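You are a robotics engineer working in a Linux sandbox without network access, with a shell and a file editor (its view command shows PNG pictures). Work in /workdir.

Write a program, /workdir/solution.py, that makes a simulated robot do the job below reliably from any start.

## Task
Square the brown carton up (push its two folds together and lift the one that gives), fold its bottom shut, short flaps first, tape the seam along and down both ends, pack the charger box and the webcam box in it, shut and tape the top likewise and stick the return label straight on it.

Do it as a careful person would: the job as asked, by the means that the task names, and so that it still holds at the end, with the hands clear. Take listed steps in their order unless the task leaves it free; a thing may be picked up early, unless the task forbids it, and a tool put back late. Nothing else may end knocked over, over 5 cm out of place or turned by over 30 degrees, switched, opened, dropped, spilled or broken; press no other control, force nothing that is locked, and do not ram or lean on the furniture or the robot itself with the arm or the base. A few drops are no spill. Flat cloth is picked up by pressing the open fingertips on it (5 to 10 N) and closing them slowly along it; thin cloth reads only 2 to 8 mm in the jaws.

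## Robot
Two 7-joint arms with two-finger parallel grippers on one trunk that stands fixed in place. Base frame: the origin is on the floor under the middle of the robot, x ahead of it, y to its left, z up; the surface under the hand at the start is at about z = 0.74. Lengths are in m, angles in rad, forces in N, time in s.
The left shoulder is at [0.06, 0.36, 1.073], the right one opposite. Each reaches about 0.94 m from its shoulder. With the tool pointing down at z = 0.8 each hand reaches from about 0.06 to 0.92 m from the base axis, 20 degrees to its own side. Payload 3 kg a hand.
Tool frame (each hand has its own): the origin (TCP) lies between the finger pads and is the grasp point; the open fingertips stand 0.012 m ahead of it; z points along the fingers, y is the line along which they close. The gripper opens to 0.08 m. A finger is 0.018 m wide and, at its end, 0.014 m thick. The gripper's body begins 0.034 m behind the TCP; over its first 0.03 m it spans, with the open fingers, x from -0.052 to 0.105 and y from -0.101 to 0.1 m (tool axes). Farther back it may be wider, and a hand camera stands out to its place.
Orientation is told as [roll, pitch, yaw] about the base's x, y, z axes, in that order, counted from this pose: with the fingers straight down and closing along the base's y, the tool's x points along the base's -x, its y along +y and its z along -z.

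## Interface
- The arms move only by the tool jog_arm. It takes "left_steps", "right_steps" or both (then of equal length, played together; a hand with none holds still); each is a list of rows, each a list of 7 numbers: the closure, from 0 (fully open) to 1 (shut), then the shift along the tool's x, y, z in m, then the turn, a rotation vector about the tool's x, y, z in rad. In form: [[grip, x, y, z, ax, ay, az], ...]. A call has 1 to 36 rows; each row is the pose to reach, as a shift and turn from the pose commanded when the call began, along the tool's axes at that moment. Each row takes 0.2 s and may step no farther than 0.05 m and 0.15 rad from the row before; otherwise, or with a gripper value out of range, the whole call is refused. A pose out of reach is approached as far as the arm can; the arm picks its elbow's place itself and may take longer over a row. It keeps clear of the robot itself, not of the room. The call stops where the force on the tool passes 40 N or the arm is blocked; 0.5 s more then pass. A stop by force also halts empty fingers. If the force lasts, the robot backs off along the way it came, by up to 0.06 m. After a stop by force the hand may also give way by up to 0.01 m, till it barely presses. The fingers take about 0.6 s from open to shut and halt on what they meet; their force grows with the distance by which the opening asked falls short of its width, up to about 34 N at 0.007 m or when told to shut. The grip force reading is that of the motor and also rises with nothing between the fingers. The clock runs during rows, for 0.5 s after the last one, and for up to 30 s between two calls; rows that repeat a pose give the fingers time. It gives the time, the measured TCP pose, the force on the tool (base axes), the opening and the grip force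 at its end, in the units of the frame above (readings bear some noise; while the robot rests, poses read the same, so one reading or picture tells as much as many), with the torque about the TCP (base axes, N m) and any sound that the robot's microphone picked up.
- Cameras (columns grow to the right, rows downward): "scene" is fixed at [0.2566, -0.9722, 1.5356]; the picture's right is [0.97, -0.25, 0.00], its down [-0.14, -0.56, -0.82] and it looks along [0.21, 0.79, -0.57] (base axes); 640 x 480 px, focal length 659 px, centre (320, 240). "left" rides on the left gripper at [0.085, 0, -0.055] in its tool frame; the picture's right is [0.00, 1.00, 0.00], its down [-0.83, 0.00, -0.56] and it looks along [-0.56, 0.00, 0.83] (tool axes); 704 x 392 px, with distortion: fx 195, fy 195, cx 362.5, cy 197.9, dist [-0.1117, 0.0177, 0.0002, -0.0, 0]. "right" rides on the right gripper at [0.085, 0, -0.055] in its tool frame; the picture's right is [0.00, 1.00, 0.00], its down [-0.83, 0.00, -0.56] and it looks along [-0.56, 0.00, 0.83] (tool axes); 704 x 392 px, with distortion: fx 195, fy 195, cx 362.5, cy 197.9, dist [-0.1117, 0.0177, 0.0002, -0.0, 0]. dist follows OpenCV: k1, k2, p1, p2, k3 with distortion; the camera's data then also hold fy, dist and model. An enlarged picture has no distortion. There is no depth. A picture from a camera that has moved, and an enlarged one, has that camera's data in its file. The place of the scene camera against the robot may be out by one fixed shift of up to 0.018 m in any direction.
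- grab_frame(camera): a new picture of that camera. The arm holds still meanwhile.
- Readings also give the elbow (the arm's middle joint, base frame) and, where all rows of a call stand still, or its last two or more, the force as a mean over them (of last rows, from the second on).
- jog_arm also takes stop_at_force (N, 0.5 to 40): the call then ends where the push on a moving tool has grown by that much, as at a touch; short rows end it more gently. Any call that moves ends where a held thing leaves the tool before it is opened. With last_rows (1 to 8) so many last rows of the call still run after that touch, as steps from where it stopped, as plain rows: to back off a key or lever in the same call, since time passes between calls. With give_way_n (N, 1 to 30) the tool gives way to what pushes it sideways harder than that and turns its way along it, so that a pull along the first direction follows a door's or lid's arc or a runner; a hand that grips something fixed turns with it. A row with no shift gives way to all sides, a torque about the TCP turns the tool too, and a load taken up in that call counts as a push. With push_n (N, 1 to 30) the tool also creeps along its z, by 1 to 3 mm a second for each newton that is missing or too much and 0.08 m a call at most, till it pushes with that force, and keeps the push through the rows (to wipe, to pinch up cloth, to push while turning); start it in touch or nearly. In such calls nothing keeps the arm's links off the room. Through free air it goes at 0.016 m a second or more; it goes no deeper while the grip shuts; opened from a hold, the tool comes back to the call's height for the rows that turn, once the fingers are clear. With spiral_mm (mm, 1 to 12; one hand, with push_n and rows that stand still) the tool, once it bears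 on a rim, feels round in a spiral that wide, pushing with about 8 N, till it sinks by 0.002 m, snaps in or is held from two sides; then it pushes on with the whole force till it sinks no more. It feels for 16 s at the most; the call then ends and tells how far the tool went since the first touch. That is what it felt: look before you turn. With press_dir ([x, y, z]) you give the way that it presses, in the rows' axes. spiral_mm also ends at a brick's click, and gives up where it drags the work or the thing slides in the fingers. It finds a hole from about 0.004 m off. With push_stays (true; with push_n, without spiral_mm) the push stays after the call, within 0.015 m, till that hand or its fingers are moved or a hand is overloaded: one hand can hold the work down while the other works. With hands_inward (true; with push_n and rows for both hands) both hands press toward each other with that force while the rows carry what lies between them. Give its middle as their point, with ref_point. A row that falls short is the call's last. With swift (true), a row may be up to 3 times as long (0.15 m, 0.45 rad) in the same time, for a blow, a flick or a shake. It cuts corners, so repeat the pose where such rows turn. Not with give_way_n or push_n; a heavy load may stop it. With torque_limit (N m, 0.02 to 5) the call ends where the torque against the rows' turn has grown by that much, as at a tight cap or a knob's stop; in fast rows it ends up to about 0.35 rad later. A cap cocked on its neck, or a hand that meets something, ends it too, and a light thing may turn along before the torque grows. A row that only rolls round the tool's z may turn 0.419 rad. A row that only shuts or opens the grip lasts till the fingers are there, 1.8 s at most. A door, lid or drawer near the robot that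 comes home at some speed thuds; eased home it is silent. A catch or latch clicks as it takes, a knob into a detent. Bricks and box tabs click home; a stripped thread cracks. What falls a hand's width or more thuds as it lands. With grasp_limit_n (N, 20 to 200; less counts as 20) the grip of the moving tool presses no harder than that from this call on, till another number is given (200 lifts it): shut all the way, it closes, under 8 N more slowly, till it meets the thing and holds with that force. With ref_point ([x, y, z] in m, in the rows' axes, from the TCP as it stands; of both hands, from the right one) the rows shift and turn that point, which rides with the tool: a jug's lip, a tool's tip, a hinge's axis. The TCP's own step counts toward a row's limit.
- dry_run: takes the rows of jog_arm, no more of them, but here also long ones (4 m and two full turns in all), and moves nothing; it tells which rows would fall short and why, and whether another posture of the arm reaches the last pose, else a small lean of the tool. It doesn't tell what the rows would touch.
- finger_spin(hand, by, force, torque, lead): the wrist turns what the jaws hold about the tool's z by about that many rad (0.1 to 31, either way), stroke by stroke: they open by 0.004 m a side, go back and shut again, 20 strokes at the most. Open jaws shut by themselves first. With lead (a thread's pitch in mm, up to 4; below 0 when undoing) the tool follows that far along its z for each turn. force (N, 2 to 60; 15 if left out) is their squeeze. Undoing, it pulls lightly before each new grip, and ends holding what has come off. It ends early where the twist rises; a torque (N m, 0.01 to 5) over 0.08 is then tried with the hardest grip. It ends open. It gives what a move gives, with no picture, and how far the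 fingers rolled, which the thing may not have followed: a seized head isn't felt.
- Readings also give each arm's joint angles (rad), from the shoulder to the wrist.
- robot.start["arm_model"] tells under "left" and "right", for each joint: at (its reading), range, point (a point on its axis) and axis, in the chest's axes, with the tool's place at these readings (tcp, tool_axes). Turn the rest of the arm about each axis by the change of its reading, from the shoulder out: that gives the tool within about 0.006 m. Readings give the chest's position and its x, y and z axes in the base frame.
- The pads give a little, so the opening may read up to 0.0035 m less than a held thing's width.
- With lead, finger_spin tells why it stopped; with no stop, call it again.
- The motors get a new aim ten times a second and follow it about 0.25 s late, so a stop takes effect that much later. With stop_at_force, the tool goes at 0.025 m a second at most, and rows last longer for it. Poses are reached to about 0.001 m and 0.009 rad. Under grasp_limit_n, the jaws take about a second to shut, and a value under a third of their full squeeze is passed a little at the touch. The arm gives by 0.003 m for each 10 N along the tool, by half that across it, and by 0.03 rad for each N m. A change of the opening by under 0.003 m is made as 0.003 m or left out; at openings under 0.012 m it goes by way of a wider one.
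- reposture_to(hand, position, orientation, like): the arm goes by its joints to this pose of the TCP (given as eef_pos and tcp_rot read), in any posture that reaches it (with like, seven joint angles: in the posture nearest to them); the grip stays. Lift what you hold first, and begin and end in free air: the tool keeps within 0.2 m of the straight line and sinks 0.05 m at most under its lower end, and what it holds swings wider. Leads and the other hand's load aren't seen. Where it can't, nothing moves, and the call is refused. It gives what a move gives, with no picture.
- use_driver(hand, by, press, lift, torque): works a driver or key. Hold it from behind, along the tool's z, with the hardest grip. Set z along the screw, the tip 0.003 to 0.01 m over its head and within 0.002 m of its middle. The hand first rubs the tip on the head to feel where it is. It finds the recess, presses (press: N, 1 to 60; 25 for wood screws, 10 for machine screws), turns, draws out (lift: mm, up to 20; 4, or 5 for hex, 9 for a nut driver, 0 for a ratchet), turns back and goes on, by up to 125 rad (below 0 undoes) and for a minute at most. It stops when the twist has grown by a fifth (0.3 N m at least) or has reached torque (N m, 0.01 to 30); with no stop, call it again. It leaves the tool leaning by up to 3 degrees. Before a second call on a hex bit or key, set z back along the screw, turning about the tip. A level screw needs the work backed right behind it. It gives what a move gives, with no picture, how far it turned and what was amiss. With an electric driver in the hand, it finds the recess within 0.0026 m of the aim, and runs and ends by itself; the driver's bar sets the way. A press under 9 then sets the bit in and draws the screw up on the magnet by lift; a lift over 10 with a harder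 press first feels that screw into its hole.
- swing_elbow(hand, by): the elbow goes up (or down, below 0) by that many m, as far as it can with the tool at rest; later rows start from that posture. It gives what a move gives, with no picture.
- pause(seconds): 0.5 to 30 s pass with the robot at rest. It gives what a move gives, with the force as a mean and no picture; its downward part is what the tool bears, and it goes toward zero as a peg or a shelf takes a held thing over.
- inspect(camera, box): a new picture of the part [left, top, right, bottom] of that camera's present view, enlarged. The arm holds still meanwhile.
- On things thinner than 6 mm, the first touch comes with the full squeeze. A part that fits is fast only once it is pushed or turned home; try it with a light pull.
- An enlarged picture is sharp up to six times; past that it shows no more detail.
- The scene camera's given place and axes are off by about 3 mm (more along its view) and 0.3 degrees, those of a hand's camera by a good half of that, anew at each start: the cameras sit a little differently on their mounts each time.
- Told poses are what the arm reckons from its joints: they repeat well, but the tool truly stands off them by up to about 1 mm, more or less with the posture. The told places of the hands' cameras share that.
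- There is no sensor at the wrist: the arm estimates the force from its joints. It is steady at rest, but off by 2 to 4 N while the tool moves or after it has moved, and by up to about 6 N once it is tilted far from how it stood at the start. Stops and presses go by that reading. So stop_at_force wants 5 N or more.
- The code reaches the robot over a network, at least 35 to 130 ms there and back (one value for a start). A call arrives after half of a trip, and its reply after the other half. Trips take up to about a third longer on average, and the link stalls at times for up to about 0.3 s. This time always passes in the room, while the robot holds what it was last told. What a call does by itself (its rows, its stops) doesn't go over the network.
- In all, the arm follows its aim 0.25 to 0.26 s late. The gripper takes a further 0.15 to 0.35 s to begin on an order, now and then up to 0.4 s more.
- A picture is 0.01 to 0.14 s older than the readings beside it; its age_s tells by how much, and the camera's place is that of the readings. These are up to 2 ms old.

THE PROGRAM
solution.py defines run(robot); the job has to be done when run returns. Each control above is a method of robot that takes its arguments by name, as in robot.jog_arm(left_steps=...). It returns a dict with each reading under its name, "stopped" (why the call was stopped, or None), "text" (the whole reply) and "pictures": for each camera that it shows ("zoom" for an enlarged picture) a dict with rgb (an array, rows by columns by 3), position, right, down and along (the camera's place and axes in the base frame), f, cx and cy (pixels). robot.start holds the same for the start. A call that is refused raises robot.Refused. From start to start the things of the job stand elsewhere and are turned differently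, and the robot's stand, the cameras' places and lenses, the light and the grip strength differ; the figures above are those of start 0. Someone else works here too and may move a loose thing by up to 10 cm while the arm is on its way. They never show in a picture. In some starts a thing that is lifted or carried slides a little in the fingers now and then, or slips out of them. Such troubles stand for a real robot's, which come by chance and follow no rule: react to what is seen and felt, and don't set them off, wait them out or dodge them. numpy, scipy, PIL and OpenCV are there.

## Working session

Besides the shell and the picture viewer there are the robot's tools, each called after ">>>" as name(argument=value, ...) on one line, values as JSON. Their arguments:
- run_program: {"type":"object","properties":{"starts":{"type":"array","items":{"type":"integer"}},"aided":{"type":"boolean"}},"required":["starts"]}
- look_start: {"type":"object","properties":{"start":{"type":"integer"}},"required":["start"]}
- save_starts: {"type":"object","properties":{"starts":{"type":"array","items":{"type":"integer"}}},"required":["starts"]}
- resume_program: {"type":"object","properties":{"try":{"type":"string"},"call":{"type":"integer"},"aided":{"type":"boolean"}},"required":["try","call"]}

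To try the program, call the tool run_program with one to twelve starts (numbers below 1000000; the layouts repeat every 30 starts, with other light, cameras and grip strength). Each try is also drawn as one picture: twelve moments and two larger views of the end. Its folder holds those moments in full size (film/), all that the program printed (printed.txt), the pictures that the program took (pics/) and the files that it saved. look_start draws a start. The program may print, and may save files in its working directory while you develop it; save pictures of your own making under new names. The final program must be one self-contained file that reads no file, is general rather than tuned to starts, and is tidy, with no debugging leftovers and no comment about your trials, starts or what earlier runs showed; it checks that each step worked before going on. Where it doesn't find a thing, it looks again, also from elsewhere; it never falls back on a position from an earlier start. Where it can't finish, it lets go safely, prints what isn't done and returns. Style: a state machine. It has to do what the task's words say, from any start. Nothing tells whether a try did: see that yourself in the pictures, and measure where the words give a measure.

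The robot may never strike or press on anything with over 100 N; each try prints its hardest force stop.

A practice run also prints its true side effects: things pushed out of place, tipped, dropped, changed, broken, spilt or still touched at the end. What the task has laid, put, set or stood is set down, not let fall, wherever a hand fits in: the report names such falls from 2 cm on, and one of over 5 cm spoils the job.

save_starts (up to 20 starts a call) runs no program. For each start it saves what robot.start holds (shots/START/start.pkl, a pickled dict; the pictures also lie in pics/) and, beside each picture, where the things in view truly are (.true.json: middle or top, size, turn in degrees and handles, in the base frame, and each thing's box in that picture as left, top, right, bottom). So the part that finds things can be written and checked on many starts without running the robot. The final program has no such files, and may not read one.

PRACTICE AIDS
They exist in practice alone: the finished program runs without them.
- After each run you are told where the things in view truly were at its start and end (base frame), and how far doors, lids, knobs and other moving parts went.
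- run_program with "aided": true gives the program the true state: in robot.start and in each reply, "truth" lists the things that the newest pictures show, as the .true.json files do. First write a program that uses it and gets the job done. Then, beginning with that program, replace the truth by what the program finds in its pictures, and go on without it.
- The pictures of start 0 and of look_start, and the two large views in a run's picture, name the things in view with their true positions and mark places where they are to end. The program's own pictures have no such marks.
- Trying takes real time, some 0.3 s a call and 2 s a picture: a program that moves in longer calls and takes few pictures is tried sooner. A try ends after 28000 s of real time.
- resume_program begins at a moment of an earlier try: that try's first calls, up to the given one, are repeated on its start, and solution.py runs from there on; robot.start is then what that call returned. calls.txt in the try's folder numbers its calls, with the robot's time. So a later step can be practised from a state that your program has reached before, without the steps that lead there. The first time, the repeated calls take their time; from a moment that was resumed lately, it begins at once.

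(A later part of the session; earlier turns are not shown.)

```bash
cd /workdir && cat src/b_arm.py src/c_plan.py src/e_rig.py
```

```text
# ---------------------------------------------------------------- arms

# Balls (x, y, z, radius) that cover the hand and the last links, in the tool frame
HAND_BALLS = np.array(
    [(0, y, z, 0.03) for y in (-0.075, -0.038, 0, 0.038, 0.075) for z in (-0.064, -0.082)]
    + [(-0.036, 0, -0.07, 0.02), (-0.055, 0, -0.125, 0.028), (*HAND_CAMERA, 0.022), (0.05, 0, -0.085, 0.014),
       (0, -0.075, -0.128, 0.03)]
    + [(0, 0, z, 0.05) for z in (-0.13, -0.17, -0.21)] + [(0, 0, -0.26, 0.058)])
UPPER_ARM, LINKS, WRIST_ON, HAND = slice(0, 6), slice(7, 16), slice(13, None), slice(16, None)


def hand_balls(width):
    fingers = [(0, side * (width / 2 + out), z, radius) for side in (-1, 1)
               for out, z, radius in ((0.006, 0.002, 0.0105), (0.012, -0.013, 0.012), (0.02, -0.028, 0.014))]
    return np.vstack([HAND_BALLS, fingers])


def twists(tool, points, directions):
    """How each joint moves and turns the tool; a turn counts as the way that it makes at 0.3 m."""
    return np.concatenate([np.cross(directions, tool[..., None, :] - points), 0.3 * directions], -1)


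class Arm:
    """Kinematics of one arm. Joint angles come in arrays of any number of postures."""

    def __init__(self, hand, start):
        model, chest = start['arm_model'][hand], vec(*start['chest position'])
        left, _, right = np.linalg.svd(np.transpose(model['tool_axes']))
        self.hand = hand
        self.at = vec(*model['at'])
        self.low, self.high = np.transpose(model['range'])
        self.points = chest + model['point']
        self.axes = np.array([unit(vec(*axis)) for axis in model['axis']])
        self.tool = Pose(chest + model['tcp'], left @ right)
        self.skew = np.array([np.cross(axis, -np.eye(3)) for axis in self.axes])
        self.plate_side = -HANDS[hand] * np.sign(self.axes[5] @ Y)

    def forward(self, q):
        """Tool position and axes, and a point and the axis of each joint."""
        shape = q.shape[:-1]
        R, shift = np.broadcast_to(np.eye(3), shape + (3, 3)), np.zeros(shape + (3,))
        points, directions = np.empty(shape + (7, 3)), np.empty(shape + (7, 3))
        for i, skew in enumerate(self.skew):
            points[..., i, :], directions[..., i, :] = R @ self.points[i] + shift, R @ self.axes[i]
            angle = (q[..., i] - self.at[i])[..., None, None]
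            R = R @ (np.eye(3) + np.sin(angle) * skew + (1 - np.cos(angle)) * (skew @ skew))
            shift = points[..., i, :] - R @ self.points[i]
        return R @ self.tool.p + shift, R @ self.tool.R, points, directions

    def pose(self, q):
        return Pose(*self.forward(q)[:2])

    def solve(self, q, pose, rounds):
        """Moves postures to a pose by the least joint motion, as the arm itself does. Also gives what is left."""
        for _ in range(rounds):
            p, R, points, directions = self.forward(q)
            turn = pose.R @ R.swapaxes(1, 2)
            turn = np.stack([turn[:, i, j] - turn[:, j, i] for i, j in ((2, 1), (0, 2), (1, 0))], 1) / 2
            error = np.hstack([pose.p - p, 0.3 * turn])
            jacobian = twists(p, points, directions)
            weights = np.linalg.solve(jacobian.swapaxes(1, 2) @ jacobian + 1e-5 * np.eye(6), error[..., None])
            change = (jacobian @ weights)[..., 0]
            change /= np.maximum(1, np.abs(change).max(1, keepdims=True) / 0.5)
            q = np.clip(q + change, self.low, self.high)
        return q, np.linalg.norm(error, axis=1) + np.linalg.norm(R - pose.R, axis=(1, 2)) / 50

    def postures(self, pose, count=80):
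        """A spread of postures that reach a pose, the elbow above the table and on the arm's own side."""
        seeds = np.random.default_rng(0).uniform([-1.5, -1, -1.3, 1, -2, 0.3, self.low[6]],
                                                 [1.5, 1, 1.3, 2.7, 2, 2.5, self.high[6]], (count, 7))
        q, miss = self.solve(seeds, pose, 25)
        elbow = self.forward(q)[2][:, 3]
        q = q[(miss < 1e-3) & (self.slack(q) > 0.03) & (elbow[:, 2] > 0.95) & (elbow[:, 1] * HANDS[self.hand] > 0)]
        distinct = []
        for posture in q:
            if all(np.abs(posture - other).max() > 0.15 for other in distinct):
                distinct.append(posture)
        return np.array(distinct).reshape(-1, 7)

    def follow(self, q, poses):
        """Joint paths (posture, pose, joint) through the poses, for those of the postures that get through."""
        paths = q[:, None][:, :0]
        for pose in poses:
            if len(q):
                new, miss = self.solve(q, pose, 3)
                through = (miss < 2e-3) & (np.abs(new - q).max(1) < 0.6)
                q = new[through]
                paths = np.concatenate([paths[through], q[:, None]], 1)
        return paths

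    def slack(self, q):
        """Distance (rad) from the nearest joint limit."""
        return np.minimum(q - self.low, self.high - q).min(-1)

    def off_axis(self, q):
        """How far from the base axis the line from elbow to wrist passes."""
        points = self.forward(q)[2][:, :2]
        return np.linalg.norm(np.linspace(points[3], points[4], 40), axis=1).min()

    def agility(self, q):
        """How far a radian of joint motion takes the tool in the direction that is hardest for the arm."""
        p, _, points, directions = self.forward(q)
        jacobian = twists(p, points, directions)
        return np.sqrt(np.abs(np.linalg.eigvalsh(jacobian.swapaxes(-1, -2) @ jacobian)[..., 0]))

    def balls(self, q, tool_balls):
        """Centres and radii of balls that cover the arm; those of the hand come last."""
        p, R, points, directions = self.forward(q)
        shoulder, elbow, wrist = (points[..., i, :] for i in (0, 3, 4))
        upper, hinge, fore, plate = (directions[..., i, :] for i in (2, 3, 4, 5))
        upper = upper * np.sign((upper * (elbow - shoulder)).sum(-1, keepdims=True))
        fore = fore * np.sign((fore * (wrist - elbow)).sum(-1, keepdims=True))
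        plate = plate * self.plate_side
        links = ([(shoulder - d * Z, 0.075) for d in (0.1, 0.2)]
                 + [(shoulder + d * directions[..., 1, :], 0.068) for d in (-0.06, 0.06)]
                 + [(shoulder + d * upper, 0.063) for d in (0.1, 0.17, 0.25)]
                 + [(elbow + d * hinge, 0.064) for d in (-0.055, 0.055)]
                 + [(wrist - d * fore, 0.06) for d in (0.36, 0.29, 0.22)]
                 + [(wrist - 0.15 * fore + 0.04 * plate, 0.05), (wrist - 0.08 * fore + 0.075 * plate, 0.045),
                    (wrist + 0.075 * plate, 0.058), (wrist - 0.005 * plate, 0.06)])
        hand = p[..., None, :] + tool_balls[:, :3] @ R.swapaxes(-1, -2)
        centres = np.concatenate([np.stack([centre for centre, _ in links], -2), hand], -2)
        return centres, np.concatenate([[radius for _, radius in links], tool_balls[:, 3]])


def ball_gap(one, other):
    """Least distance between two sets of balls, for each moment."""
    (a, radii_a), (b, radii_b) = one, other
    squares = (a * a).sum(-1)[..., :, None] + (b * b).sum(-1)[..., None, :] - 2 * a @ b.swapaxes(-1, -2)
    return (np.sqrt(np.maximum(squares, 0)) - radii_a[:, None] - radii_b).min((-1, -2))


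# ---------------------------------------------------------------- planning

Plan = namedtuple('Plan', 'merit postures why')
Scene = namedtuple('Scene', 'avoided touched')
MAST = Block.on(spot(0, 0, 0), (-0.03, -0.03, 0.2), (0.03, 0.03, 0.65))


class Planner:
    """Rates paths by how far they keep the arms from joint limits, obstacles and each other.

    A merit of 0 means touching; it nears 1 as all margins grow. A scene names the blocks that are avoided
    altogether, and those that the hands may touch and only the links have to stay clear of.
    """

    def __init__(self, start):
        self.arms = {hand: Arm(hand, start) for hand in HANDS}
        self.tool_balls = dict.fromkeys(HANDS, hand_balls(0.08))
        self.random = np.random.default_rng(0)
        self.parked = {hand: arm.solve(vec(0, -0.6, 0, 2.4, 0, 1.2, 0)[None],
                                       Pose(vec(0.4, 0.47 * HANDS[hand], 1.17), DOWN), 20)[0][0]
                       for hand, arm in self.arms.items()}

    def balls(self, hand, q):
        return self.arms[hand].balls(q, self.tool_balls[hand])

    @staticmethod
    def margins(balls, scene):
        """Clearances by name, in units of what counts as comfortable."""
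        def part(which):
            return balls[0][..., which, :], balls[1][which]
        margins = {'own arm': ball_gap(part(UPPER_ARM), part(WRIST_ON)) / 0.04}
        for name, block in scene.avoided.items():
            margins[name] = np.minimum(block.clearance(*part(LINKS)) / 0.04, block.clearance(*part(HAND)) / block.berth)
        for name, block in scene.touched.items():
            margins[name] = block.clearance(*part(LINKS)) / 0.04
        return margins

    def choices(self, hand, poses, scene, posture):
        """The better ways for one arm to follow the poses, as (merit, cost, start posture, balls, tightest margin)."""
        arm = self.arms[hand]
        paths = arm.follow(arm.postures(poses[0]), poses)
        if not len(paths):
            return []
        centres, radii = self.balls(hand, paths)
        margins = {**self.margins((centres, radii), scene), 'joint limit': arm.slack(paths) / 0.25,
                   'singularity': (arm.agility(paths) - 0.01) / 0.04}
        margins = {name: margin.min(1) for name, margin in margins.items()}
        merits = np.tanh(np.min(list(margins.values()), 0))
        costs = 0.03 * np.abs(paths[..., [2, 4]]).mean((1, 2)) + 0.01 * np.abs(paths[:, 0] - posture).max(1)
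        return [(merits[i], costs[i], paths[i, 0], (centres[i], radii),
                 f'{hand} {min(margins, key=lambda name: margins[name][i])}') for i in np.argsort(costs - merits)[:10]]

    def hand_merit(self, hand, poses, scene):
        """How clear the hand itself keeps of the blocks, whatever the posture, and of which it is least clear."""
        balls = self.tool_balls[hand]
        centres = np.array([pose @ balls[:, :3] for pose in poses])
        merits = [(math.tanh(block.clearance(centres, balls[:, 3]).min() / block.berth), f'{hand} {name}')
                  for name, block in scene.avoided.items()]
        return min(merits, default=(1.0, hand))

    def rate(self, steps, scene, postures, least=0.0):
        """The best start postures for the steps. An arm that takes no part stays in the given posture.

        No postures are sought where the merit cannot reach `least`.
        """
        fine = steps[:1] + subdivide(steps, 0.04, 0.17)
        merit, why = min(self.hand_merit(hand, [step[hand] for step in fine], scene) for hand in steps[0])
        if merit < least:
            return Plan(min(merit, -0.01), None, why)
        choices = {}
        for hand in HANDS:
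            if hand in steps[0]:
                choices[hand] = self.choices(hand, [step[hand] for step in fine], scene, postures[hand])
            else:
                choices[hand] = [(1.0, 0.0, postures[hand], self.balls(hand, postures[hand]), '')]
            if not choices[hand]:
                return Plan(-1.0, None, f'{hand} reach')
            merit, why = max((choice[0], choice[4]) for choice in choices[hand])
            if merit < least:
                return Plan(min(merit, -0.01), None, why)
        best = Plan(-2.0, None, '')
        for left, right in itertools.product(*choices.values()):
            if min(left[0], right[0]) > best.merit:
                apart = math.tanh(ball_gap(left[3], right[3]).min() / 0.03)
                merit, why = min((left[0], left[4]), (right[0], right[4]), (apart, 'other arm'))
                merit = min(merit, 0.8 * merit + 0.1 * (left[0] + right[0])) - abs(merit) * (left[1] + right[1])
                best = max(best, Plan(merit, {'left': left[2], 'right': right[2]}, why), key=lambda plan: plan.merit)
        return best

    def entry(self, hand, goal, scene):
        """A posture from which a sideways jog ends in the goal, if that is too near the base axis to be gone to."""
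        arm, q = self.arms[hand], goal
        for shift in np.arange(0.02, 0.3, 0.02):
            if arm.off_axis(q) > 0.075:
                return q
            q = arm.solve(q[None], arm.pose(goal).shifted(shift * HANDS[hand] * Y), 3)[0][0]
            if min(*self.margins(self.balls(hand, q), scene).values(), arm.slack(q) / 0.1) < 0.3:
                break
        return goal

    def leg(self, hand, goal, scene, postures):
        """A way by the joints for one arm: its merit and the postures to pass."""
        arm, start = self.arms[hand], postures[hand]
        other = next(self.balls(name, postures[name]) for name in HANDS if name != hand)
        shares = np.linspace(0, 1, 24)[:, None]
        vias = ((start + goal) / 2)[None]
        for spread in (0.3, 0.6, None):
            paths = np.concatenate([start + (vias[:, None] - start) * shares,
                                    vias[:, None] + (goal - vias[:, None]) * shares], 1)
            balls = self.balls(hand, paths)
            mast = 0.25 + np.maximum(MAST.clearance(*balls) / 0.06 + 0.3, 0)
            ease = np.tanh(np.min([*self.margins(balls, scene).values(), ball_gap(balls, other) / 0.04, mast], 0))
            lengths = np.linalg.norm(np.diff(paths, axis=1), axis=2).sum(1)
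            best = np.argmax(ease.min(1) + 0.3 * ease.mean(1) - 0.03 * lengths)
            ends = min(ease[best, 0], ease[best, -1], 0.8)
            if spread is None or ease[best].min() > ends - 0.05:
                merit = ease[best].min() if ends < 0 else min(1.0, (ease[best].min() + 0.05) / (ends + 0.05))
                return merit, [vias[best], goal]
            middles = np.repeat([vias[best], (start + goal) / 2, self.parked[hand]], 25, 0)
            drawn = np.clip(middles + self.random.normal(0, spread, middles.shape), arm.low + 0.1, arm.high - 0.1)
            vias = np.vstack([vias[best], drawn])

    def route(self, goals, scene, postures):
        """Legs (hand, postures to pass) that bring both arms to their goals, one arm at a time, and their merit."""
        moving = [(hand, goal) for hand, goal in goals.items() if np.abs(goal - postures[hand]).max() > 0.01]
        orders = [moving, moving[::-1]][:len(moving)]
        orders += [[(hand, self.parked[hand]), *(move for move in moving if move[0] != hand), (hand, goals[hand])]
                   for hand in HANDS]
        orders += [[*self.parked.items(), *goals.items()]]
        best = (-2.0, [])
        for order in orders if moving else [[]]:
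            merit, legs, now = 1.0, [], dict(postures)
            for hand, goal in order:
                if merit > best[0]:
                    ease, passing = self.leg(hand, goal, scene, now)
                    merit, now[hand] = min(merit, ease), goal
                    legs.append((hand, passing))
            best = max(best, (merit, legs), key=lambda way: way[0])
            if best[0] > 0.8:
                break
        return best

# ---------------------------------------------------------------- the robot

class Trouble(Exception):
    """A step did not work out."""


class Rig:
    """The robot with its newest readings and the poses it was last told; moves are given in the base frame."""

    def __init__(self, robot):
        self.robot = robot
        self.readings = dict(robot.start)
        self.aim = {hand: self.pose(hand) for hand in HANDS}
        self.closure = dict.fromkeys(HANDS, 0.0)
        self.sounds = []

    def call(self, control, **arguments):
        reply = getattr(self.robot, control)(**arguments)
        self.readings.update(reply)
        self.sounds += re.findall(r'\w+', str(reply.get('heard') or ''))
        return reply

    def pose(self, hand):
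        turn = Rotation.from_euler('xyz', self.readings[hand + '_tcp_rot']).as_matrix()
        return Pose(vec(*self.readings[hand + '_eef_pos']), turn @ DOWN)

    def force(self, hand):
        return vec(*self.readings[hand + '_wrist_force'])

    def width(self, hand):
        return self.readings[hand + '_width']

    @property
    def postures(self):
        return {hand: vec(*self.readings[hand + '_joint angles']) for hand in HANDS}

    def move(self, steps, stride=0.03, turn=0.12, closure=None, **options):
        """Takes the hands through the steps ({hand: pose}, one or a list). Gives why it was stopped, if it was."""
        steps = [steps] if isinstance(steps, dict) else list(steps)
        if closure is not None:
            self.closure.update(dict.fromkeys(steps[0], closure))
        fine = subdivide([self.aim, *steps], stride, turn)
        while fine:
            count = next((i for i, step in enumerate(fine[:36])
                          if any(self.aim[hand].gap_to(pose)[1] > 1.3 for hand, pose in step.items())), 36)
            batch, fine = fine[:count], fine[count:]
            rows = {hand + '_steps': [self.row(hand, step[hand]) for step in batch] for hand in batch[0]}
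            try:
                stopped = self.call('jog_arm', **rows, **options)['stopped']
            except self.robot.Refused as refusal:
                return str(refusal)
            self.aim.update(batch[-1])
            if not stopped and any(pose.gap_to(self.pose(hand))[0] > 0.02 for hand, pose in batch[-1].items()):
                stopped = 'a hand fell short of its aim'
            if stopped:
                self.aim = {hand: self.pose(hand) for hand in HANDS}
                return stopped
        return None

    def row(self, hand, pose):
        change = self.aim[hand].inverse() @ pose
        return [self.closure[hand], *change.p.tolist(), *Rotation.from_matrix(change.R).as_rotvec().tolist()]

    def go(self, steps, **options):
        """A move that is not meant to be stopped."""
        stopped = self.move(steps, **options)
        if stopped:
            raise Trouble(f'a move was stopped: {stopped}')

    def grip(self, closure, *hands):
        self.go([{hand: self.aim[hand] for hand in hands}] * 3, closure=closure)

    def wait(self, seconds):
        self.call('pause', seconds=seconds)

    def repose(self, hand, pose, like):
        """Goes by the joints to a pose, in the posture nearest to the given one. Tells whether the robot took it on."""
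        try:
            stopped = self.call('reposture_to', hand=hand, position=pose.p.tolist(), like=like.tolist(),
                                orientation=Rotation.from_matrix(pose.R @ DOWN).as_euler('xyz').tolist())['stopped']
        except self.robot.Refused:
            return False
        self.aim[hand] = pose
        if stopped:
            self.aim = {hand: self.pose(hand) for hand in HANDS}
            raise Trouble(f'a change of posture was stopped: {stopped}')
        return True

    def picture(self, camera):
        return self.call('grab_frame', camera=camera)['pictures'][camera]
```

```bash
cd /workdir && sed -n 305,495p src/h_job.py
```

```text
                  for y in np.arange(-0.15, 0.12, 0.035) for yaw in (10, 0, -8, -16, -24, -32, -40)]
        places.sort(key=lambda place: np.linalg.norm(place.p[:2] - (0.39, -0.16)) + abs(place.yaw + 20) / 250)

        def demands(place):
            carton = place, (SIDE, END, crease + 0.055)
            yield self.taping_demand(place)
            yield Demand({0: along(world.places['tape gun'], taking_gun())}, 0.3, carton, ('tape gun', 'table'),
                         weight=1.5)
            yield Demand(short_options(place, crease), 0, carton)
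            yield Demand(long_options(place, crease, self.upright), 1, carton)
            if self.upright:
                yield Demand(spreading_options(place), 1, carton)
                yield Demand(labelling_options(place, 1), 1, carton)
            else:
                yield self.turning(shifting(BOTTOM), (place, place))
        return self.places_by(places, (SIDE, END), (0.03, -0.02), demands, 0.5)

    def taking_place(self):
        """The nearest place where the hand fits round the next box, and its merit."""
        name, start = self.parcel, self.world.places[self.parcel]
        half = vec(*PARCELS[name].size) / 2
        shifts = itertools.product(np.arange(-0.1, 0.11, 0.025), np.arange(-0.1, 0.11, 0.025), (-40, -20, 0, 20, 40))

        def demands(place):
            yield Demand(self.roomy_packing_options(place), 0.08, None, (name, 'table', 'carton'))
            if start.gap_to(place) > (1e-6, 1e-6):
                yield Demand(self.drawing_options(start, place), 0.7, None, (name,), weight=2.0)
        least_room = np.minimum(self.world.room(start, half, name), 0.001) - 0.001
        return self.places_by(self.world.slides(name, half, shifts), half, least_room, demands, 0.3, name)

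    def choose_work_place(self):
        merit, self.work_place = self.working_place()
        if merit <= 0:
            raise Trouble('there is no place to work on the carton')

    # ------------------------------------------------------------ states: erecting the carton

    def survey(self):
        self.look_from(*LOOKOUTS)
        self.world.places.clear()
        for name in self.world.shapes:
            self.find(name)
        return self.make_room

    def make_room(self):
        """Slides the flat carton aside if the hands would not fit beside it."""
        rig, start = self.rig, self.world.places['carton']
        merit, place = self.squaring_place()
        if not self.gun_home and (merit < 0.35 or self.working_place()[0] < 0.35):
            return self.move_gun_aside
        if merit <= 0:
            self.fallback = self.survey
            raise Trouble('there is no room beside the carton')
        far, angle = place.gap_to(start)
        if far > 0.001 or angle > 0.01:
            start, _ = self.hover('carton', lambda at: {0: [placed(at, on_flat(0.18)), placed(at, on_flat(0.01)),
                                                            placed(place, on_flat(0.01))]}, 0.6, ['table'])
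            rig.go(placed(start, on_flat(0.03)))
            rig.go(placed(start, on_flat(0.005)), stride=0.005)
            rig.go([placed(start.toward(place, share), on_flat(0.005)) for share in (0.25, 0.5, 0.75, 1)], stride=0.008)
            rig.go(placed(place, on_flat(0.1)), stride=0.02)
            self.world.places['carton'] = place
        return self.square

    def move_gun_aside(self):
        start = self.world.places['tape gun'] if self.holds('tape gun') else self.grasp_gun()
        end = self.beside_home(GUN_LEEWAY)
        self.rig.go([placed(at, {'right': GUN_GRIP.shifted(0.004 * Z)}) for at in (start, end)], stride=0.006)
        self.release_gun(end)
        return self.stand_up if 'square the carton' in self.done else self.make_room

    def square(self):
        """Pushes the two folds together, lifts the one that gives, and holds the walls past square till they stay."""
        rig = self.rig
        self.fallback = self.make_room
        place, _ = self.hover('carton', lambda at: {0: along(at, squaring())}, 0.6, ['table'])
        self.fallback = self.check_square
        rig.go(placed(place, raised(on_folds(0, gap=0.007), 0.022)))
        rig.go(placed(place, on_folds(0, gap=0.007)), stride=0.005, stop_at_force=15)
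        gap = self.squeeze(lambda gap: placed(place, on_folds(0, gap=gap)), -0.002, place.R[:, 1], 23, 0.001)
        rig.go(along(place, opening((4, 6, 9, 12, 16, *range(20, 131, 5)), gap)), stride=0.007)
        rig.wait(20)
        rig.go(along(place, letting_down(gap)), stride=0.007)
        left, right = (place.inverse() @ rig.aim[hand] for hand in HANDS)
        rig.go(placed(place, {'left': left.shifted(0.01 * Y)}), stride=0.002)
        rig.go(along(place, [{'left': left.shifted(vec(0, 0.03, 0.06)), 'right': right.shifted(vec(0, -0.01, 0.01))},
                             {'left': left.shifted(vec(0, 0.07, 0.23)), 'right': right.shifted(vec(0, -0.04, 0.1))}]))
        self.world.expect_carton(place @ straight(0, LYING_SHIFT), lying(90))
        return self.check_square

    def check_square(self):
        world, place = self.world, self.world.places['carton']
        self.look_round((place, lying(90)), (place @ straight(0, WIDTH / 2), lying(20)))
        angle = world.extras['carton'][0]
        if angle < 70:
            self.fallback = self.flatten
            raise Trouble(f'the walls stand at {angle:.0f} degrees')
        self.done.add('square the carton')
        return self.stand_up

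    def flatten(self):
        """Presses the half-open carton flat again, for a new attempt."""
        rig, angle = self.rig, self.world.extras['carton'][0]
        self.fallback = self.check_square
        place, _ = self.hover('carton', lambda at: {0: along(at, flattening(angle))}, 0.6, ['table'])
        _, near, *down, away = along(place, flattening(angle))
        rig.go(near)
        rig.move(down, stride=0.005, stop_at_force=15)
        rig.wait(15)
        rig.go(away)
        self.world.expect_carton(place @ straight(0, -WIDTH / 2), FLAT_CARTON)
        return self.make_room

    def turn(self, turnovers, merit, end):
        """Clamps the carton by its end walls, turns it and sets it down at the end place."""
        rig = self.rig
        if merit <= 0:
            raise Trouble('there is no room to turn the carton')
        start, way = self.hover('carton', lambda at: {way: way.outline(at, end) for way in turnovers}, 0.55)
        rig.go(placed(start, way.taking(0.02)), stride=0.02, stop_at_force=15)
        self.load = 'carton'
        gap = self.squeeze(lambda gap: placed(start, way.taking(gap)), 0.0, start.R[:, 1], 11, 0.0015)
        rig.go(way.way(start, end, gap), stride=0.015, turn=0.09)
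        rig.go(placed(end, way.leaving(gap)), stride=0.003)
        rig.go(placed(end, way.leaving(0.02)), stride=0.005)
        self.load = None
        self.world.places['carton'] = end
        rig.go(way.outline(start, end)[-1])
        return end

    def stand_up(self):
        """Stands the tube on its top flaps."""
        self.fallback = self.check_standing
        self.choose_work_place()
        landing = self.landing(STANDING_UP)
        if landing[0] < 0.25 and not self.gun_home:
            return self.move_gun_aside
        self.world.expect_carton(self.turn(STANDING_UP, *landing), standing(False, UNFOLDED, UNFOLDED))
        return self.check_standing

    def check_standing(self):
        place = self.world.places['carton']
        if self.look_round((place, standing(False, UNFOLDED, UNFOLDED)), (place, lying(90))):
            self.fallback = self.stand_up
            raise Trouble('the carton still lies on its side')
        return self.carry

    def turn_over(self):
        """Turns the carton onto its taped bottom."""
        self.fallback = self.check_upright
        self.upright = True
        self.choose_work_place()
        start = self.world.places['carton']
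        landing = self.landing(TURNING_OVER)
        if landing[0] < 0.35:
            def demands(place):
                yield self.turning(TURNING_OVER, (place, place))
                yield self.turning(shifting(BOTTOM), (start, place))
            stage = self.places_by(self.open_places(), (SIDE, END), (0.03, 0.0), demands, 0.5)
            if stage[0] > landing[0] + 0.1:
                self.turn(shifting(BOTTOM), *stage)
                landing = self.landing(TURNING_OVER)
        self.world.expect_carton(self.turn(TURNING_OVER, *landing), standing(True, UNFOLDED, UNFOLDED))
        return self.check_upright

    def check_upright(self):
        place = self.world.places['carton']
        self.look_round((place, standing(True, UNFOLDED, UNFOLDED)))
        place = self.world.places['carton']
        if self.world.share('tape', place @ plate(-0.015, 0.015, -0.09, 0.09, BOTTOM)) > 0.4:
            self.upright, self.fallback = False, self.turn_over
            self.world.expect_carton(place, standing(False, TAPED, TAPED))
            raise Trouble('the taped bottom is still on top')
        return self.carry

    def carry(self):
        """Takes the carton by its short flaps to the work place."""
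        rig, end = self.rig, self.work_place
        far, angle = end.gap_to(self.world.places['carton'])
        if far > 0.01 or angle > 0.05:
            start, _ = self.hover('carton', lambda at: {0: carrying(self.crease, at, end)}, 0.4)
            steps = carrying(self.crease, start, end)
            rig.go(steps[1], stride=0.02)
            rig.grip(1, *HANDS)
            if min(rig.width(hand) for hand in HANDS) < 0.0012:
                raise Trouble('a short flap is not between the fingers')
            rig.go(steps[2:-1], stride=0.015, turn=0.06)
            rig.grip(0.4, *HANDS)
            rig.go(steps[-1])
            self.world.places['carton'] = end
        return self.spread if self.upright else self.fold_short
```

```bash
cd /workdir && grep -n "class Parcel" -A62 src/d_moves.py; ls runs/079_start420023 | tr '\n' ' ' | cut -c1-1500; grep -n "stow_box" -B8 -A8 runs/079_start420023/log.txt | sed -n 20,70p | cut -c1-220
```

```text
276:class Parcel(namedtuple('Parcel', 'kind shaded size leans offset rest')):
277-    """A box to pack: its colour on the table and in the carton's shade, its size, how the hand leans as it takes and
278-    leaves it, how far off its middle it is taken, and how high the TCP is once the box rests in the carton."""
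279-
280-    def packing(self, place, turn, carton, facing):
281-        """From over the box to its place in the carton, in the base frame."""
282-        toward = rot(Z, turn) @ X
283-        take = place @ Pose(-self.offset * toward + (self.size[2] - 0.001) * Z, leaning(toward, self.leans[0]))
284-        leave = carton @ Pose(vec(-0.011 * facing, 0, self.rest), leaning(facing * X, self.leans[1]))
285-        over = [Pose(vec(*pose.p[:2], TABLE_Z + 0.26), pose.R) for pose in (take, leave)]
286-        return [{'left': pose} for pose in (take.shifted(0.17 * Z), take, *over, leave)]
287-
288-    def drawing(self, start, end, turn):
289-        """Fingertips on top of the box draw it over the table, in the base frame."""
290-        way = (start, 0.16), (start, 0.015), (start, -0.002), (end, -0.002), (end, 0.1)
291-        return [{'left': place @ with_tips_at((self.size[2] + up) * Z, leaning(rot(Z, turn) @ X, 0))}
292-                for place, up in way]
293-
294-
295-PARCELS = {'charger box': Parcel('white', 'grey', (0.125, 0.054, 0.036), (25.5, 10), 0.018, 0.0585),
296-           'webcam box': Parcel('teal', 'teal', (0.095, 0.05, 0.04), (10, 10), 0.011, 0.08)}
calls.txt film film.png log.txt look_006.pkl look_018.pkl look_036.pkl look_066.pkl look_076.pkl look_095.pkl look_103.pkl look_116.pkl look_132.pkl look_139.pkl look_151.pkl look_155.pkl look_157.pkl look_168.pkl look_175.pkl look_179.pkl look_181.pkl look_192.pkl look_194.pkl look_207.pkl look_284.pkl look_293.pkl look_307.pkl look_333.pkl look_355.pkl look_363.pkl look_382.pkl look_388.pkl look_400.pkl look_417.pkl look_429.pkl pics printed.txt solution.py spy_007_tab.jpg spy_019_car.jpg spy_037_car.jpg spy_067_car.jpg spy_067_cha.jpg spy_067_lab.jpg spy_067_tap.jpg spy_067_web.jpg spy_077_car.jpg spy_096_car.jpg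 spy_096_cha.jpg spy_096_lab.jpg spy_096_tap.jpg spy_096_web.jpg spy_104_car.jpg spy_117_car.jpg spy_133_car.jpg spy_140_car.jpg spy_151_tap.jpg spy_168_tap.jpg spy_175_tap.jpg spy_192_gun.jpg spy_194_car.jpg spy_207_car.jpg spy_284_tap.jpg spy_294_car.jpg spy_308_car.jpg spy_334_car.jpg spy_356_car.jpg spy_356_cha.jpg spy_356_lab.jpg spy_356_tap.jpg spy_356_web.jpg spy_364_car.jpg spy_383_car.jpg spy_389_car.jpg spy_400_cha.jpg spy_418_car.jpg spy_418_cha.jpg spy_418_lab.jpg spy_418_tap.jpg spy_418_web.jpg spy_429_web.jpg st_000_survey.pkl st_007_make_room.pkl st_023_square.pkl st_056_check_square.pkl st_067_stand_up.pkl st_087_check_standing.pkl st_096_carry.pkl st_109_fold_short.pkl st_122_fold_long.pkl st_140_take_gun.pkl st_161_take_gun.pkl st_183_check_grip.pkl st_183_take_gun.pkl st_194_tape.pkl st_270_put_gun_back.pkl st_284_check_tape.pkl st_294_turn_over.
585-  [428] jog L FL[-1.5, 0.2, 1.0] FR[-2.7, 0.7, 0.3] w 0.0749 0.0  
586-  [429] spy webcam box m=0.98 [0.806 0.097] -48.8 ex=[] moved [-2.  2.] -3.4
587-  [430] jog L FL[-0.6, 1.0, 0.2] FR[-1.9, 0.1, 0.4] w 0.0749 0.0  
588-  [431] jog L FL[-0.2, 0.2, 1.3] FR[-2.1, 0.0, 0.3] w 0.0749 0.0  
589-  [432] jog L FL[-0.2, 0.9, 1.5] FR[-2.0, 0.0, 0.3] w 0.0495 0.0  
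590-  [433] jog L FL[-0.4, 1.4, -1.7] FR[-1.7, -0.3, -0.2] w 0.0495 0.0  
591-  [434] jog L FL[-0.1, 2.0, -0.6] FR[-1.3, 0.2, -0.4] w 0.0495 0.0  
592:[434] == stow_box t=810.9
593-  [435] jog L FL[-0.5, 2.9, 0.4] FR[-0.9, 2.0, 0.4] w 0.0495 0.0  
594-[435] TROUBLE <run_path>.Trouble: a move was stopped: a hand fell short of its aim
595-  [436] jog R FL[-0.1, 1.7, 2.0] FR[-0.9, 2.1, 0.3] w 0.0495 0.0566  
596-  [437] jog LR FL[1.6, 0.2, 0.4] FR[-0.6, -1.1, 0.0] w 0.0495 0.0566  
597-[437] == check_box t=815.7
598:[437] == stow_box t=815.7
599-  [438] jog L FL[1.3, 0.7, -0.7] FR[-0.6, -1.1, 0.0] w 0.0495 0.0566  
600-[438] TROUBLE <run_path>.Trouble: a move was stopped: a hand fell short of its aim
601-  [439] jog LR FL[0.5, 0.7, -1.6] FR[-2.2, 1.1, -1.5] w 0.0495 0.0566  
602-[439] == check_box t=817.4
603:[439] == stow_box t=817.4
604-  [440] jog L FL[0.2, 1.5, -1.5] FR[-2.5, 1.1, -1.3] w 0.0495 0.0566  
605-[440] TROUBLE <run_path>.Trouble: a move was stopped: a hand fell short of its aim
606-  [441] jog LR FL[0.0, 1.3, -1.0] FR[-0.8, 2.0, -0.2] w 0.0495 0.0566  
607-[441] == check_box t=819.2
608:[441] == stow_box t=819.2
609-  [442] jog L FL[0.0, 1.4, -1.0] FR[-0.8, 1.8, -0.2] w 0.0495 0.0566  
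610-[442] TROUBLE <run_path>.Trouble: a move was stopped: a hand fell short of its aim
611-  [443] jog LR FL[-0.3, -0.6, -0.6] FR[-0.8, 1.7, 1.7] w 0.0495 0.0566  
612-  [444] jog L FL[1.9, 0.0, 0.1] FR[-0.9, -1.1, -1.4] w 0.0495 0.0566  
613-  [445] jog L FL[1.0, -0.7, -0.2] FR[-0.7, 1.0, -0.3] w 0.0495 0.0566  
614-  [446] jog L FL[-0.6, 0.0, 0.7] FR[-0.6, 0.0, 0.3] w 0.0495 0.0566  
615-  [447] jog L FL[-0.7, -0.1, 1.6] FR[-0.7, 0.2, 0.2] w 0.0737 0.0566  
616-  [448] jog L FL[1.0, 2.5, 0.5] FR[-0.1, 0.9, 0.9] w 0.0737 0.0566  
```

```bash
cd /workdir && sed -n 574,586p runs/079_start420023/log.txt | cut -c1-250; sed -n '425,446p' runs/079_start420023/calls.txt | cut -c1-260; cat dev/st.py; cat dev/hook.py | head -120
```

```text
  plan (0, -1) 0.72 left ('label', 1)
  route 1.00 ['left', 'right']
  [419] rep left FL[-2.5, 1.6, 1.8] FR[-1.7, 0.2, -0.7] w 0.0718 0.0  
  [420] rep left FL[-0.9, 0.9, 0.8] FR[0.7, 0.2, 0.3] w 0.0718 0.0  
  [421] rep left FL[-0.9, -0.4, -0.2] FR[-0.4, 0.9, 0.2] w 0.0718 0.0  
  [422] rep left FL[-1.3, -0.2, -0.3] FR[-1.8, 1.7, -0.4] w 0.0718 0.0  
  [423] rep left FL[-1.3, -1.5, 1.6] FR[-2.3, 1.1, 0.3] w 0.0718 0.0  
  [424] rep left FL[0.1, 0.4, 1.5] FR[-3.1, 1.2, -0.9] w 0.0718 0.0  
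  [425] rep right FL[-1.6, -0.5, 1.4] FR[-0.5, 0.6, -0.7] w 0.0718 0.0  
  [426] rep right FL[-1.5, 0.2, 1.2] FR[-2.5, 0.6, 0.2] w 0.0718 0.0  
  [427] jog L FL[-1.5, 0.3, 1.1] FR[-2.6, 0.5, 0.3] w 0.0718 0.0  
  [428] jog L FL[-1.5, 0.2, 1.0] FR[-2.7, 0.7, 0.3] w 0.0749 0.0  
  [429] spy webcam box m=0.98 [0.806 0.097] -48.8 ex=[] moved [-2.  2.] -3.4
425 798.0 s reposture_to
426 799.1 s reposture_to
427 800.0 s jog_arm
428 801.7 s jog_arm
429 801.9 s grab_frame
430 803.7 s jog_arm
431 806.0 s jog_arm
432 807.6 s jog_arm
433 808.9 s jog_arm
434 810.9 s jog_arm
435 812.7 s jog_arm
436 814.5 s jog_arm
437 815.7 s jog_arm
438 816.6 s jog_arm
439 817.4 s jog_arm
440 818.3 s jog_arm
441 819.2 s jog_arm
442 820.0 s jog_arm
443 821.0 s jog_arm
444 822.7 s jog_arm
445 830.5 s jog_arm
446 833.0 s jog_arm
"""load a saved state into an offline Job: job_at('runs/N/st_X.pkl')"""
import sys,os
sys.path.insert(0,'/workdir/dev')
_n=__name__; __name__='offmod'
exec(open('/workdir/dev/off.py').read())
__name__=_n
def unplain(v):
    if isinstance(v, tuple) and v and isinstance(v[0], str) and v[0] == 'POSE': return Pose(v[1], v[2])
    if isinstance(v, dict): return {k: unplain(x) for k, x in v.items()}
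    return v
def job_at(f):
    n=int(f.split('start')[1].split('/')[0])%30
    m=unplain(pickle.load(open(f,'rb'))); job=Job(Fake(n))
    vars(job).update(m['job']); vars(job.world).update(m['world']); job.world.shapes['carton']=eval(m['carton'])
    return job


# ================= dev hook
import pickle, time, traceback, base64
np.set_printoptions(precision=3, suppress=True, linewidth=200)
LOG = open('log.txt', 'w')
def log(*a): print(*a, file=LOG, flush=True)
N = [RESUME['call'] if RESUME else 0]
def short_truth(rep):
    T = {t['name'].replace('brown carton ', '').replace('brown carton', 'front'): t for t in rep.get('truth') or []}
    return T
def carton_truth(T):
    f = T.get('front'); b = T.get('back wall')
    ang = ' '.join(f"{''.join(w[0] for w in k.split())}={t['now']:.0f}" for k, t in sorted(T.items()) if 'now' in t)
    mid = (np.array(f['centre']) + b['centre']) / 2 if f and b else None
    return f"mid {mid} front {f and (f['centre'], f['yaw'], f['tilt'])} {ang}"
_call = Rig.call
def call(self, control, **a):
    rep = _call(self, control, **a); RIG[0] = self
    N[0] += 1
    if control in ('jog_arm', 'pause', 'reposture_to'):
        R = self.readings
        log(f"  [{N[0]}] {control[:3]} {'L' * ('left_steps' in a)}{'R' * ('right_steps' in a)}{a.get('hand', '')} FL{R['left_wrist_force']} FR{R['right_wrist_force']} w {R['left_width']} {R['right_width']}",
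            rep.get('heard') or '', rep['stopped'] or '', *[k for k in rep if 'leant' in k or 'short' in k])
        if rep['stopped'] and 'stop_at_force' not in a or any('leant' in k for k in rep): print(N[0], 'STOP', str(rep['stopped'])[:70], *[k for k in rep if 'leant' in k])
    return rep
Rig.call = call
_look = Job.look
def look(self, hands=HANDS, **k):
    if TRUTH: self.rig.picture('scene')
    n0 = N[0]; _look(self, hands, **k); w = self.world; hands = list(w.views)
    pickle.dump(dict(calls={h: n0 + 1 + i for i, h in enumerate(hands)}, q=self.rig.postures, widths={h: self.rig.width(h) for h in HANDS}, places={k: tuple(v) for k, v in w.places.items()},
                     greys=w.greys, state=CUR[0], upright=self.upright, carton=w.shapes['carton'].extras, truth=self.rig.readings.get('truth')), open(f'look_{n0 + 1:03d}.pkl', 'wb'))
    if TRUTH: log(f'  [{n0 + 1}] truth', carton_truth(short_truth(self.rig.readings)))
Job.look = look
_locate = locate
def locate(views, shape, area, expected=None):
    s = _locate(views, shape, area, expected); LAST[0] = s
    return s
LAST = [None]; CUR = [None]
_sight = World.sight
def sight(self, name, shape, expected):
    s = _sight(self, name, shape, expected); old = self.places.get(name)
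    if s.place is not None:
        d = old and old.inverse() @ s.place
        log(f'  [{N[0]}] spy {name} m={s.match:.2f} {s.place.p[:2]} {s.place.yaw:.1f} ex={np.round(s.extras)}', f'moved {np.round(d.p[:2] * 1e3)} {d.yaw:.1f}' if old else '')
        ims = []
        for v in self.views.values():
            im = np.clip(v.rgb[:, :, ::-1], 0, 255).astype(np.uint8).copy()
            if name != 'table':
                for k, f in shape.parts(*s.extras):
                    cv2.drawContours(im, cv2.findContours(v.silhouette(s.place @ f), cv2.RETR_LIST, cv2.CHAIN_APPROX_NONE)[0], -1, (0, 255, 0), 1)
            ims.append(im)
        if CUR[0] != 'survey' or s.match < 0.6: cv2.imwrite(f'spy_{N[0]:03d}_{name[:3]}.jpg', np.hstack(ims))
        if d and np.linalg.norm(d.p) > 0.02 and s.match > 0.55: CUR[0] in ('check_box', 'check_square') or print(N[0], CUR[0], name, 'moved', np.round(d.p[:2] * 1e3), round(s.match, 2))
    else: log(f'  [{N[0]}] spy {name} nothing')
    if s.match < LEAST_MATCH.get(name, 0.55) and CUR[0] != 'check_box': print(N[0], 'not seen', name, round(float(s.match), 2))
    return s
World.sight = sight
_grasp = Job.grasp_gun
def grasp_gun(self):
    r = _grasp(self); log('  grip force', self.rig.readings['right_grip_force'], self.rig.width('right')); return r
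Job.grasp_gun = grasp_gun
_lhg = locate_held_gun
def locate_held_gun(view, gripped):
    s, m = _lhg(view, gripped); g = [t for t in RIG[0].readings.get('truth') or [] if 'gun' in t['name']]
    f = lambda v: np.round(v * 1e3)
    log(f'  [{N[0]}] held gun m={m:.2f} roller', f(s @ ROLLER - ROLLER), 'c', f(s @ vec(.092, .018, .029)), 'h', f(s @ vec(0, 0, .029)),
        *(['true c', f(gripped.inverse() @ vec(*g[0]['centre'])), 'h', f(gripped.inverse() @ vec(*g[0]['handles'][0]))] if g else []))
    im = np.clip(view.rgb[:, :, ::-1], 0, 255).astype(np.uint8).copy()
    for k, fa in HELD_GUN: cv2.drawContours(im, cv2.findContours(view.silhouette(gripped @ s @ fa), cv2.RETR_LIST, cv2.CHAIN_APPROX_NONE)[0], -1, (0, 255, 0), 1)
    cv2.imwrite(f'spy_{N[0]:03d}_gun.jpg', im)
    return s, m
RIG = [None]
_lhl = locate_held_label
def locate_held_label(view, tool):
    r = _lhl(view, tool); log(f'  [{N[0]}] CHECK held label', np.round(r, 2)); return r
_entry = Planner.entry
def entry(self, hand, goal, scene):
    q = _entry(self, hand, goal, scene); a = self.arms[hand]
    if a.off_axis(goal) <= 0.075: log(f'  entry {hand} off {a.off_axis(goal):.3f} shift {a.pose(q).gap_to(a.pose(goal))[0]:.2f}')
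    return q
Planner.entry = entry
def _logged(n):
    f = getattr(World, n)
    def g(self, *a):
        r = f(self, *a); log(f'  [{N[0]}] CHECK {n}', a[0] if a and isinstance(a[0], str) else '', r); return r
    setattr(World, n, g)
for _n in ('share', 'taped', 'label_on_lid'): _logged(_n)
_gc = Job.get_clear
def get_clear(self):
    log(f'[{N[0]}] TROUBLE', traceback.format_exc().splitlines()[-1]); print('@', N[0], end=' '); return _gc(self)
Job.get_clear = get_clear
_roll = TapeStroke.roll
def roll(self, *way, **k):
    r = _roll(self, *way, **k); log('@', *(f'{v * 1000:.1f}' for v in way[-1][:2]), round(way[-1][2]), np.round(r[0][1:], 1), *r[1], *[f'w{self.rig.width("right") * 1e3:.1f}'] * (self.rig.width('right') > 0.02205)); return r
TapeStroke.roll = roll
_repose = Rig.repose
def repose(self, hand, pose, like):
    ok = _repose(self, hand, pose, like)
    if not ok: log('  REFUSED', hand, pose.p, like)
    return ok
Rig.repose = repose
_approach = Job.approach
def approach(self, options, scene, *a):
    key, plan = self.best(options, scene, *a); log(f'  plan {str(key)[:90]} {plan.merit:.2f} {plan.why}')
    return _approach(self, options, scene, *a)
Job.approach = approach
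_route = Planner.route
def route(self, *a):
    r = _route(self, *a); log(f'  route {r[0]:.2f}', [h for h, _ in r[1]]); return r
Planner.route = route
_pb = Job.places_by
def places_by(self, c, half, *a):
    t = time.time(); r = _pb(self, c, half, *a)
    if time.time() - t > 0.0 and sys._getframe(2).f_code.co_name != 'merits': log(f'  place[{sys._getframe(1).f_code.co_name}] {r[0]:.2f}', r[1] and (r[1].p[:2], round(r[1].yaw)), f'{time.time() - t:.1f}s')
    return r
import sys
Job.places_by = places_by
def wrap_state(name):
```

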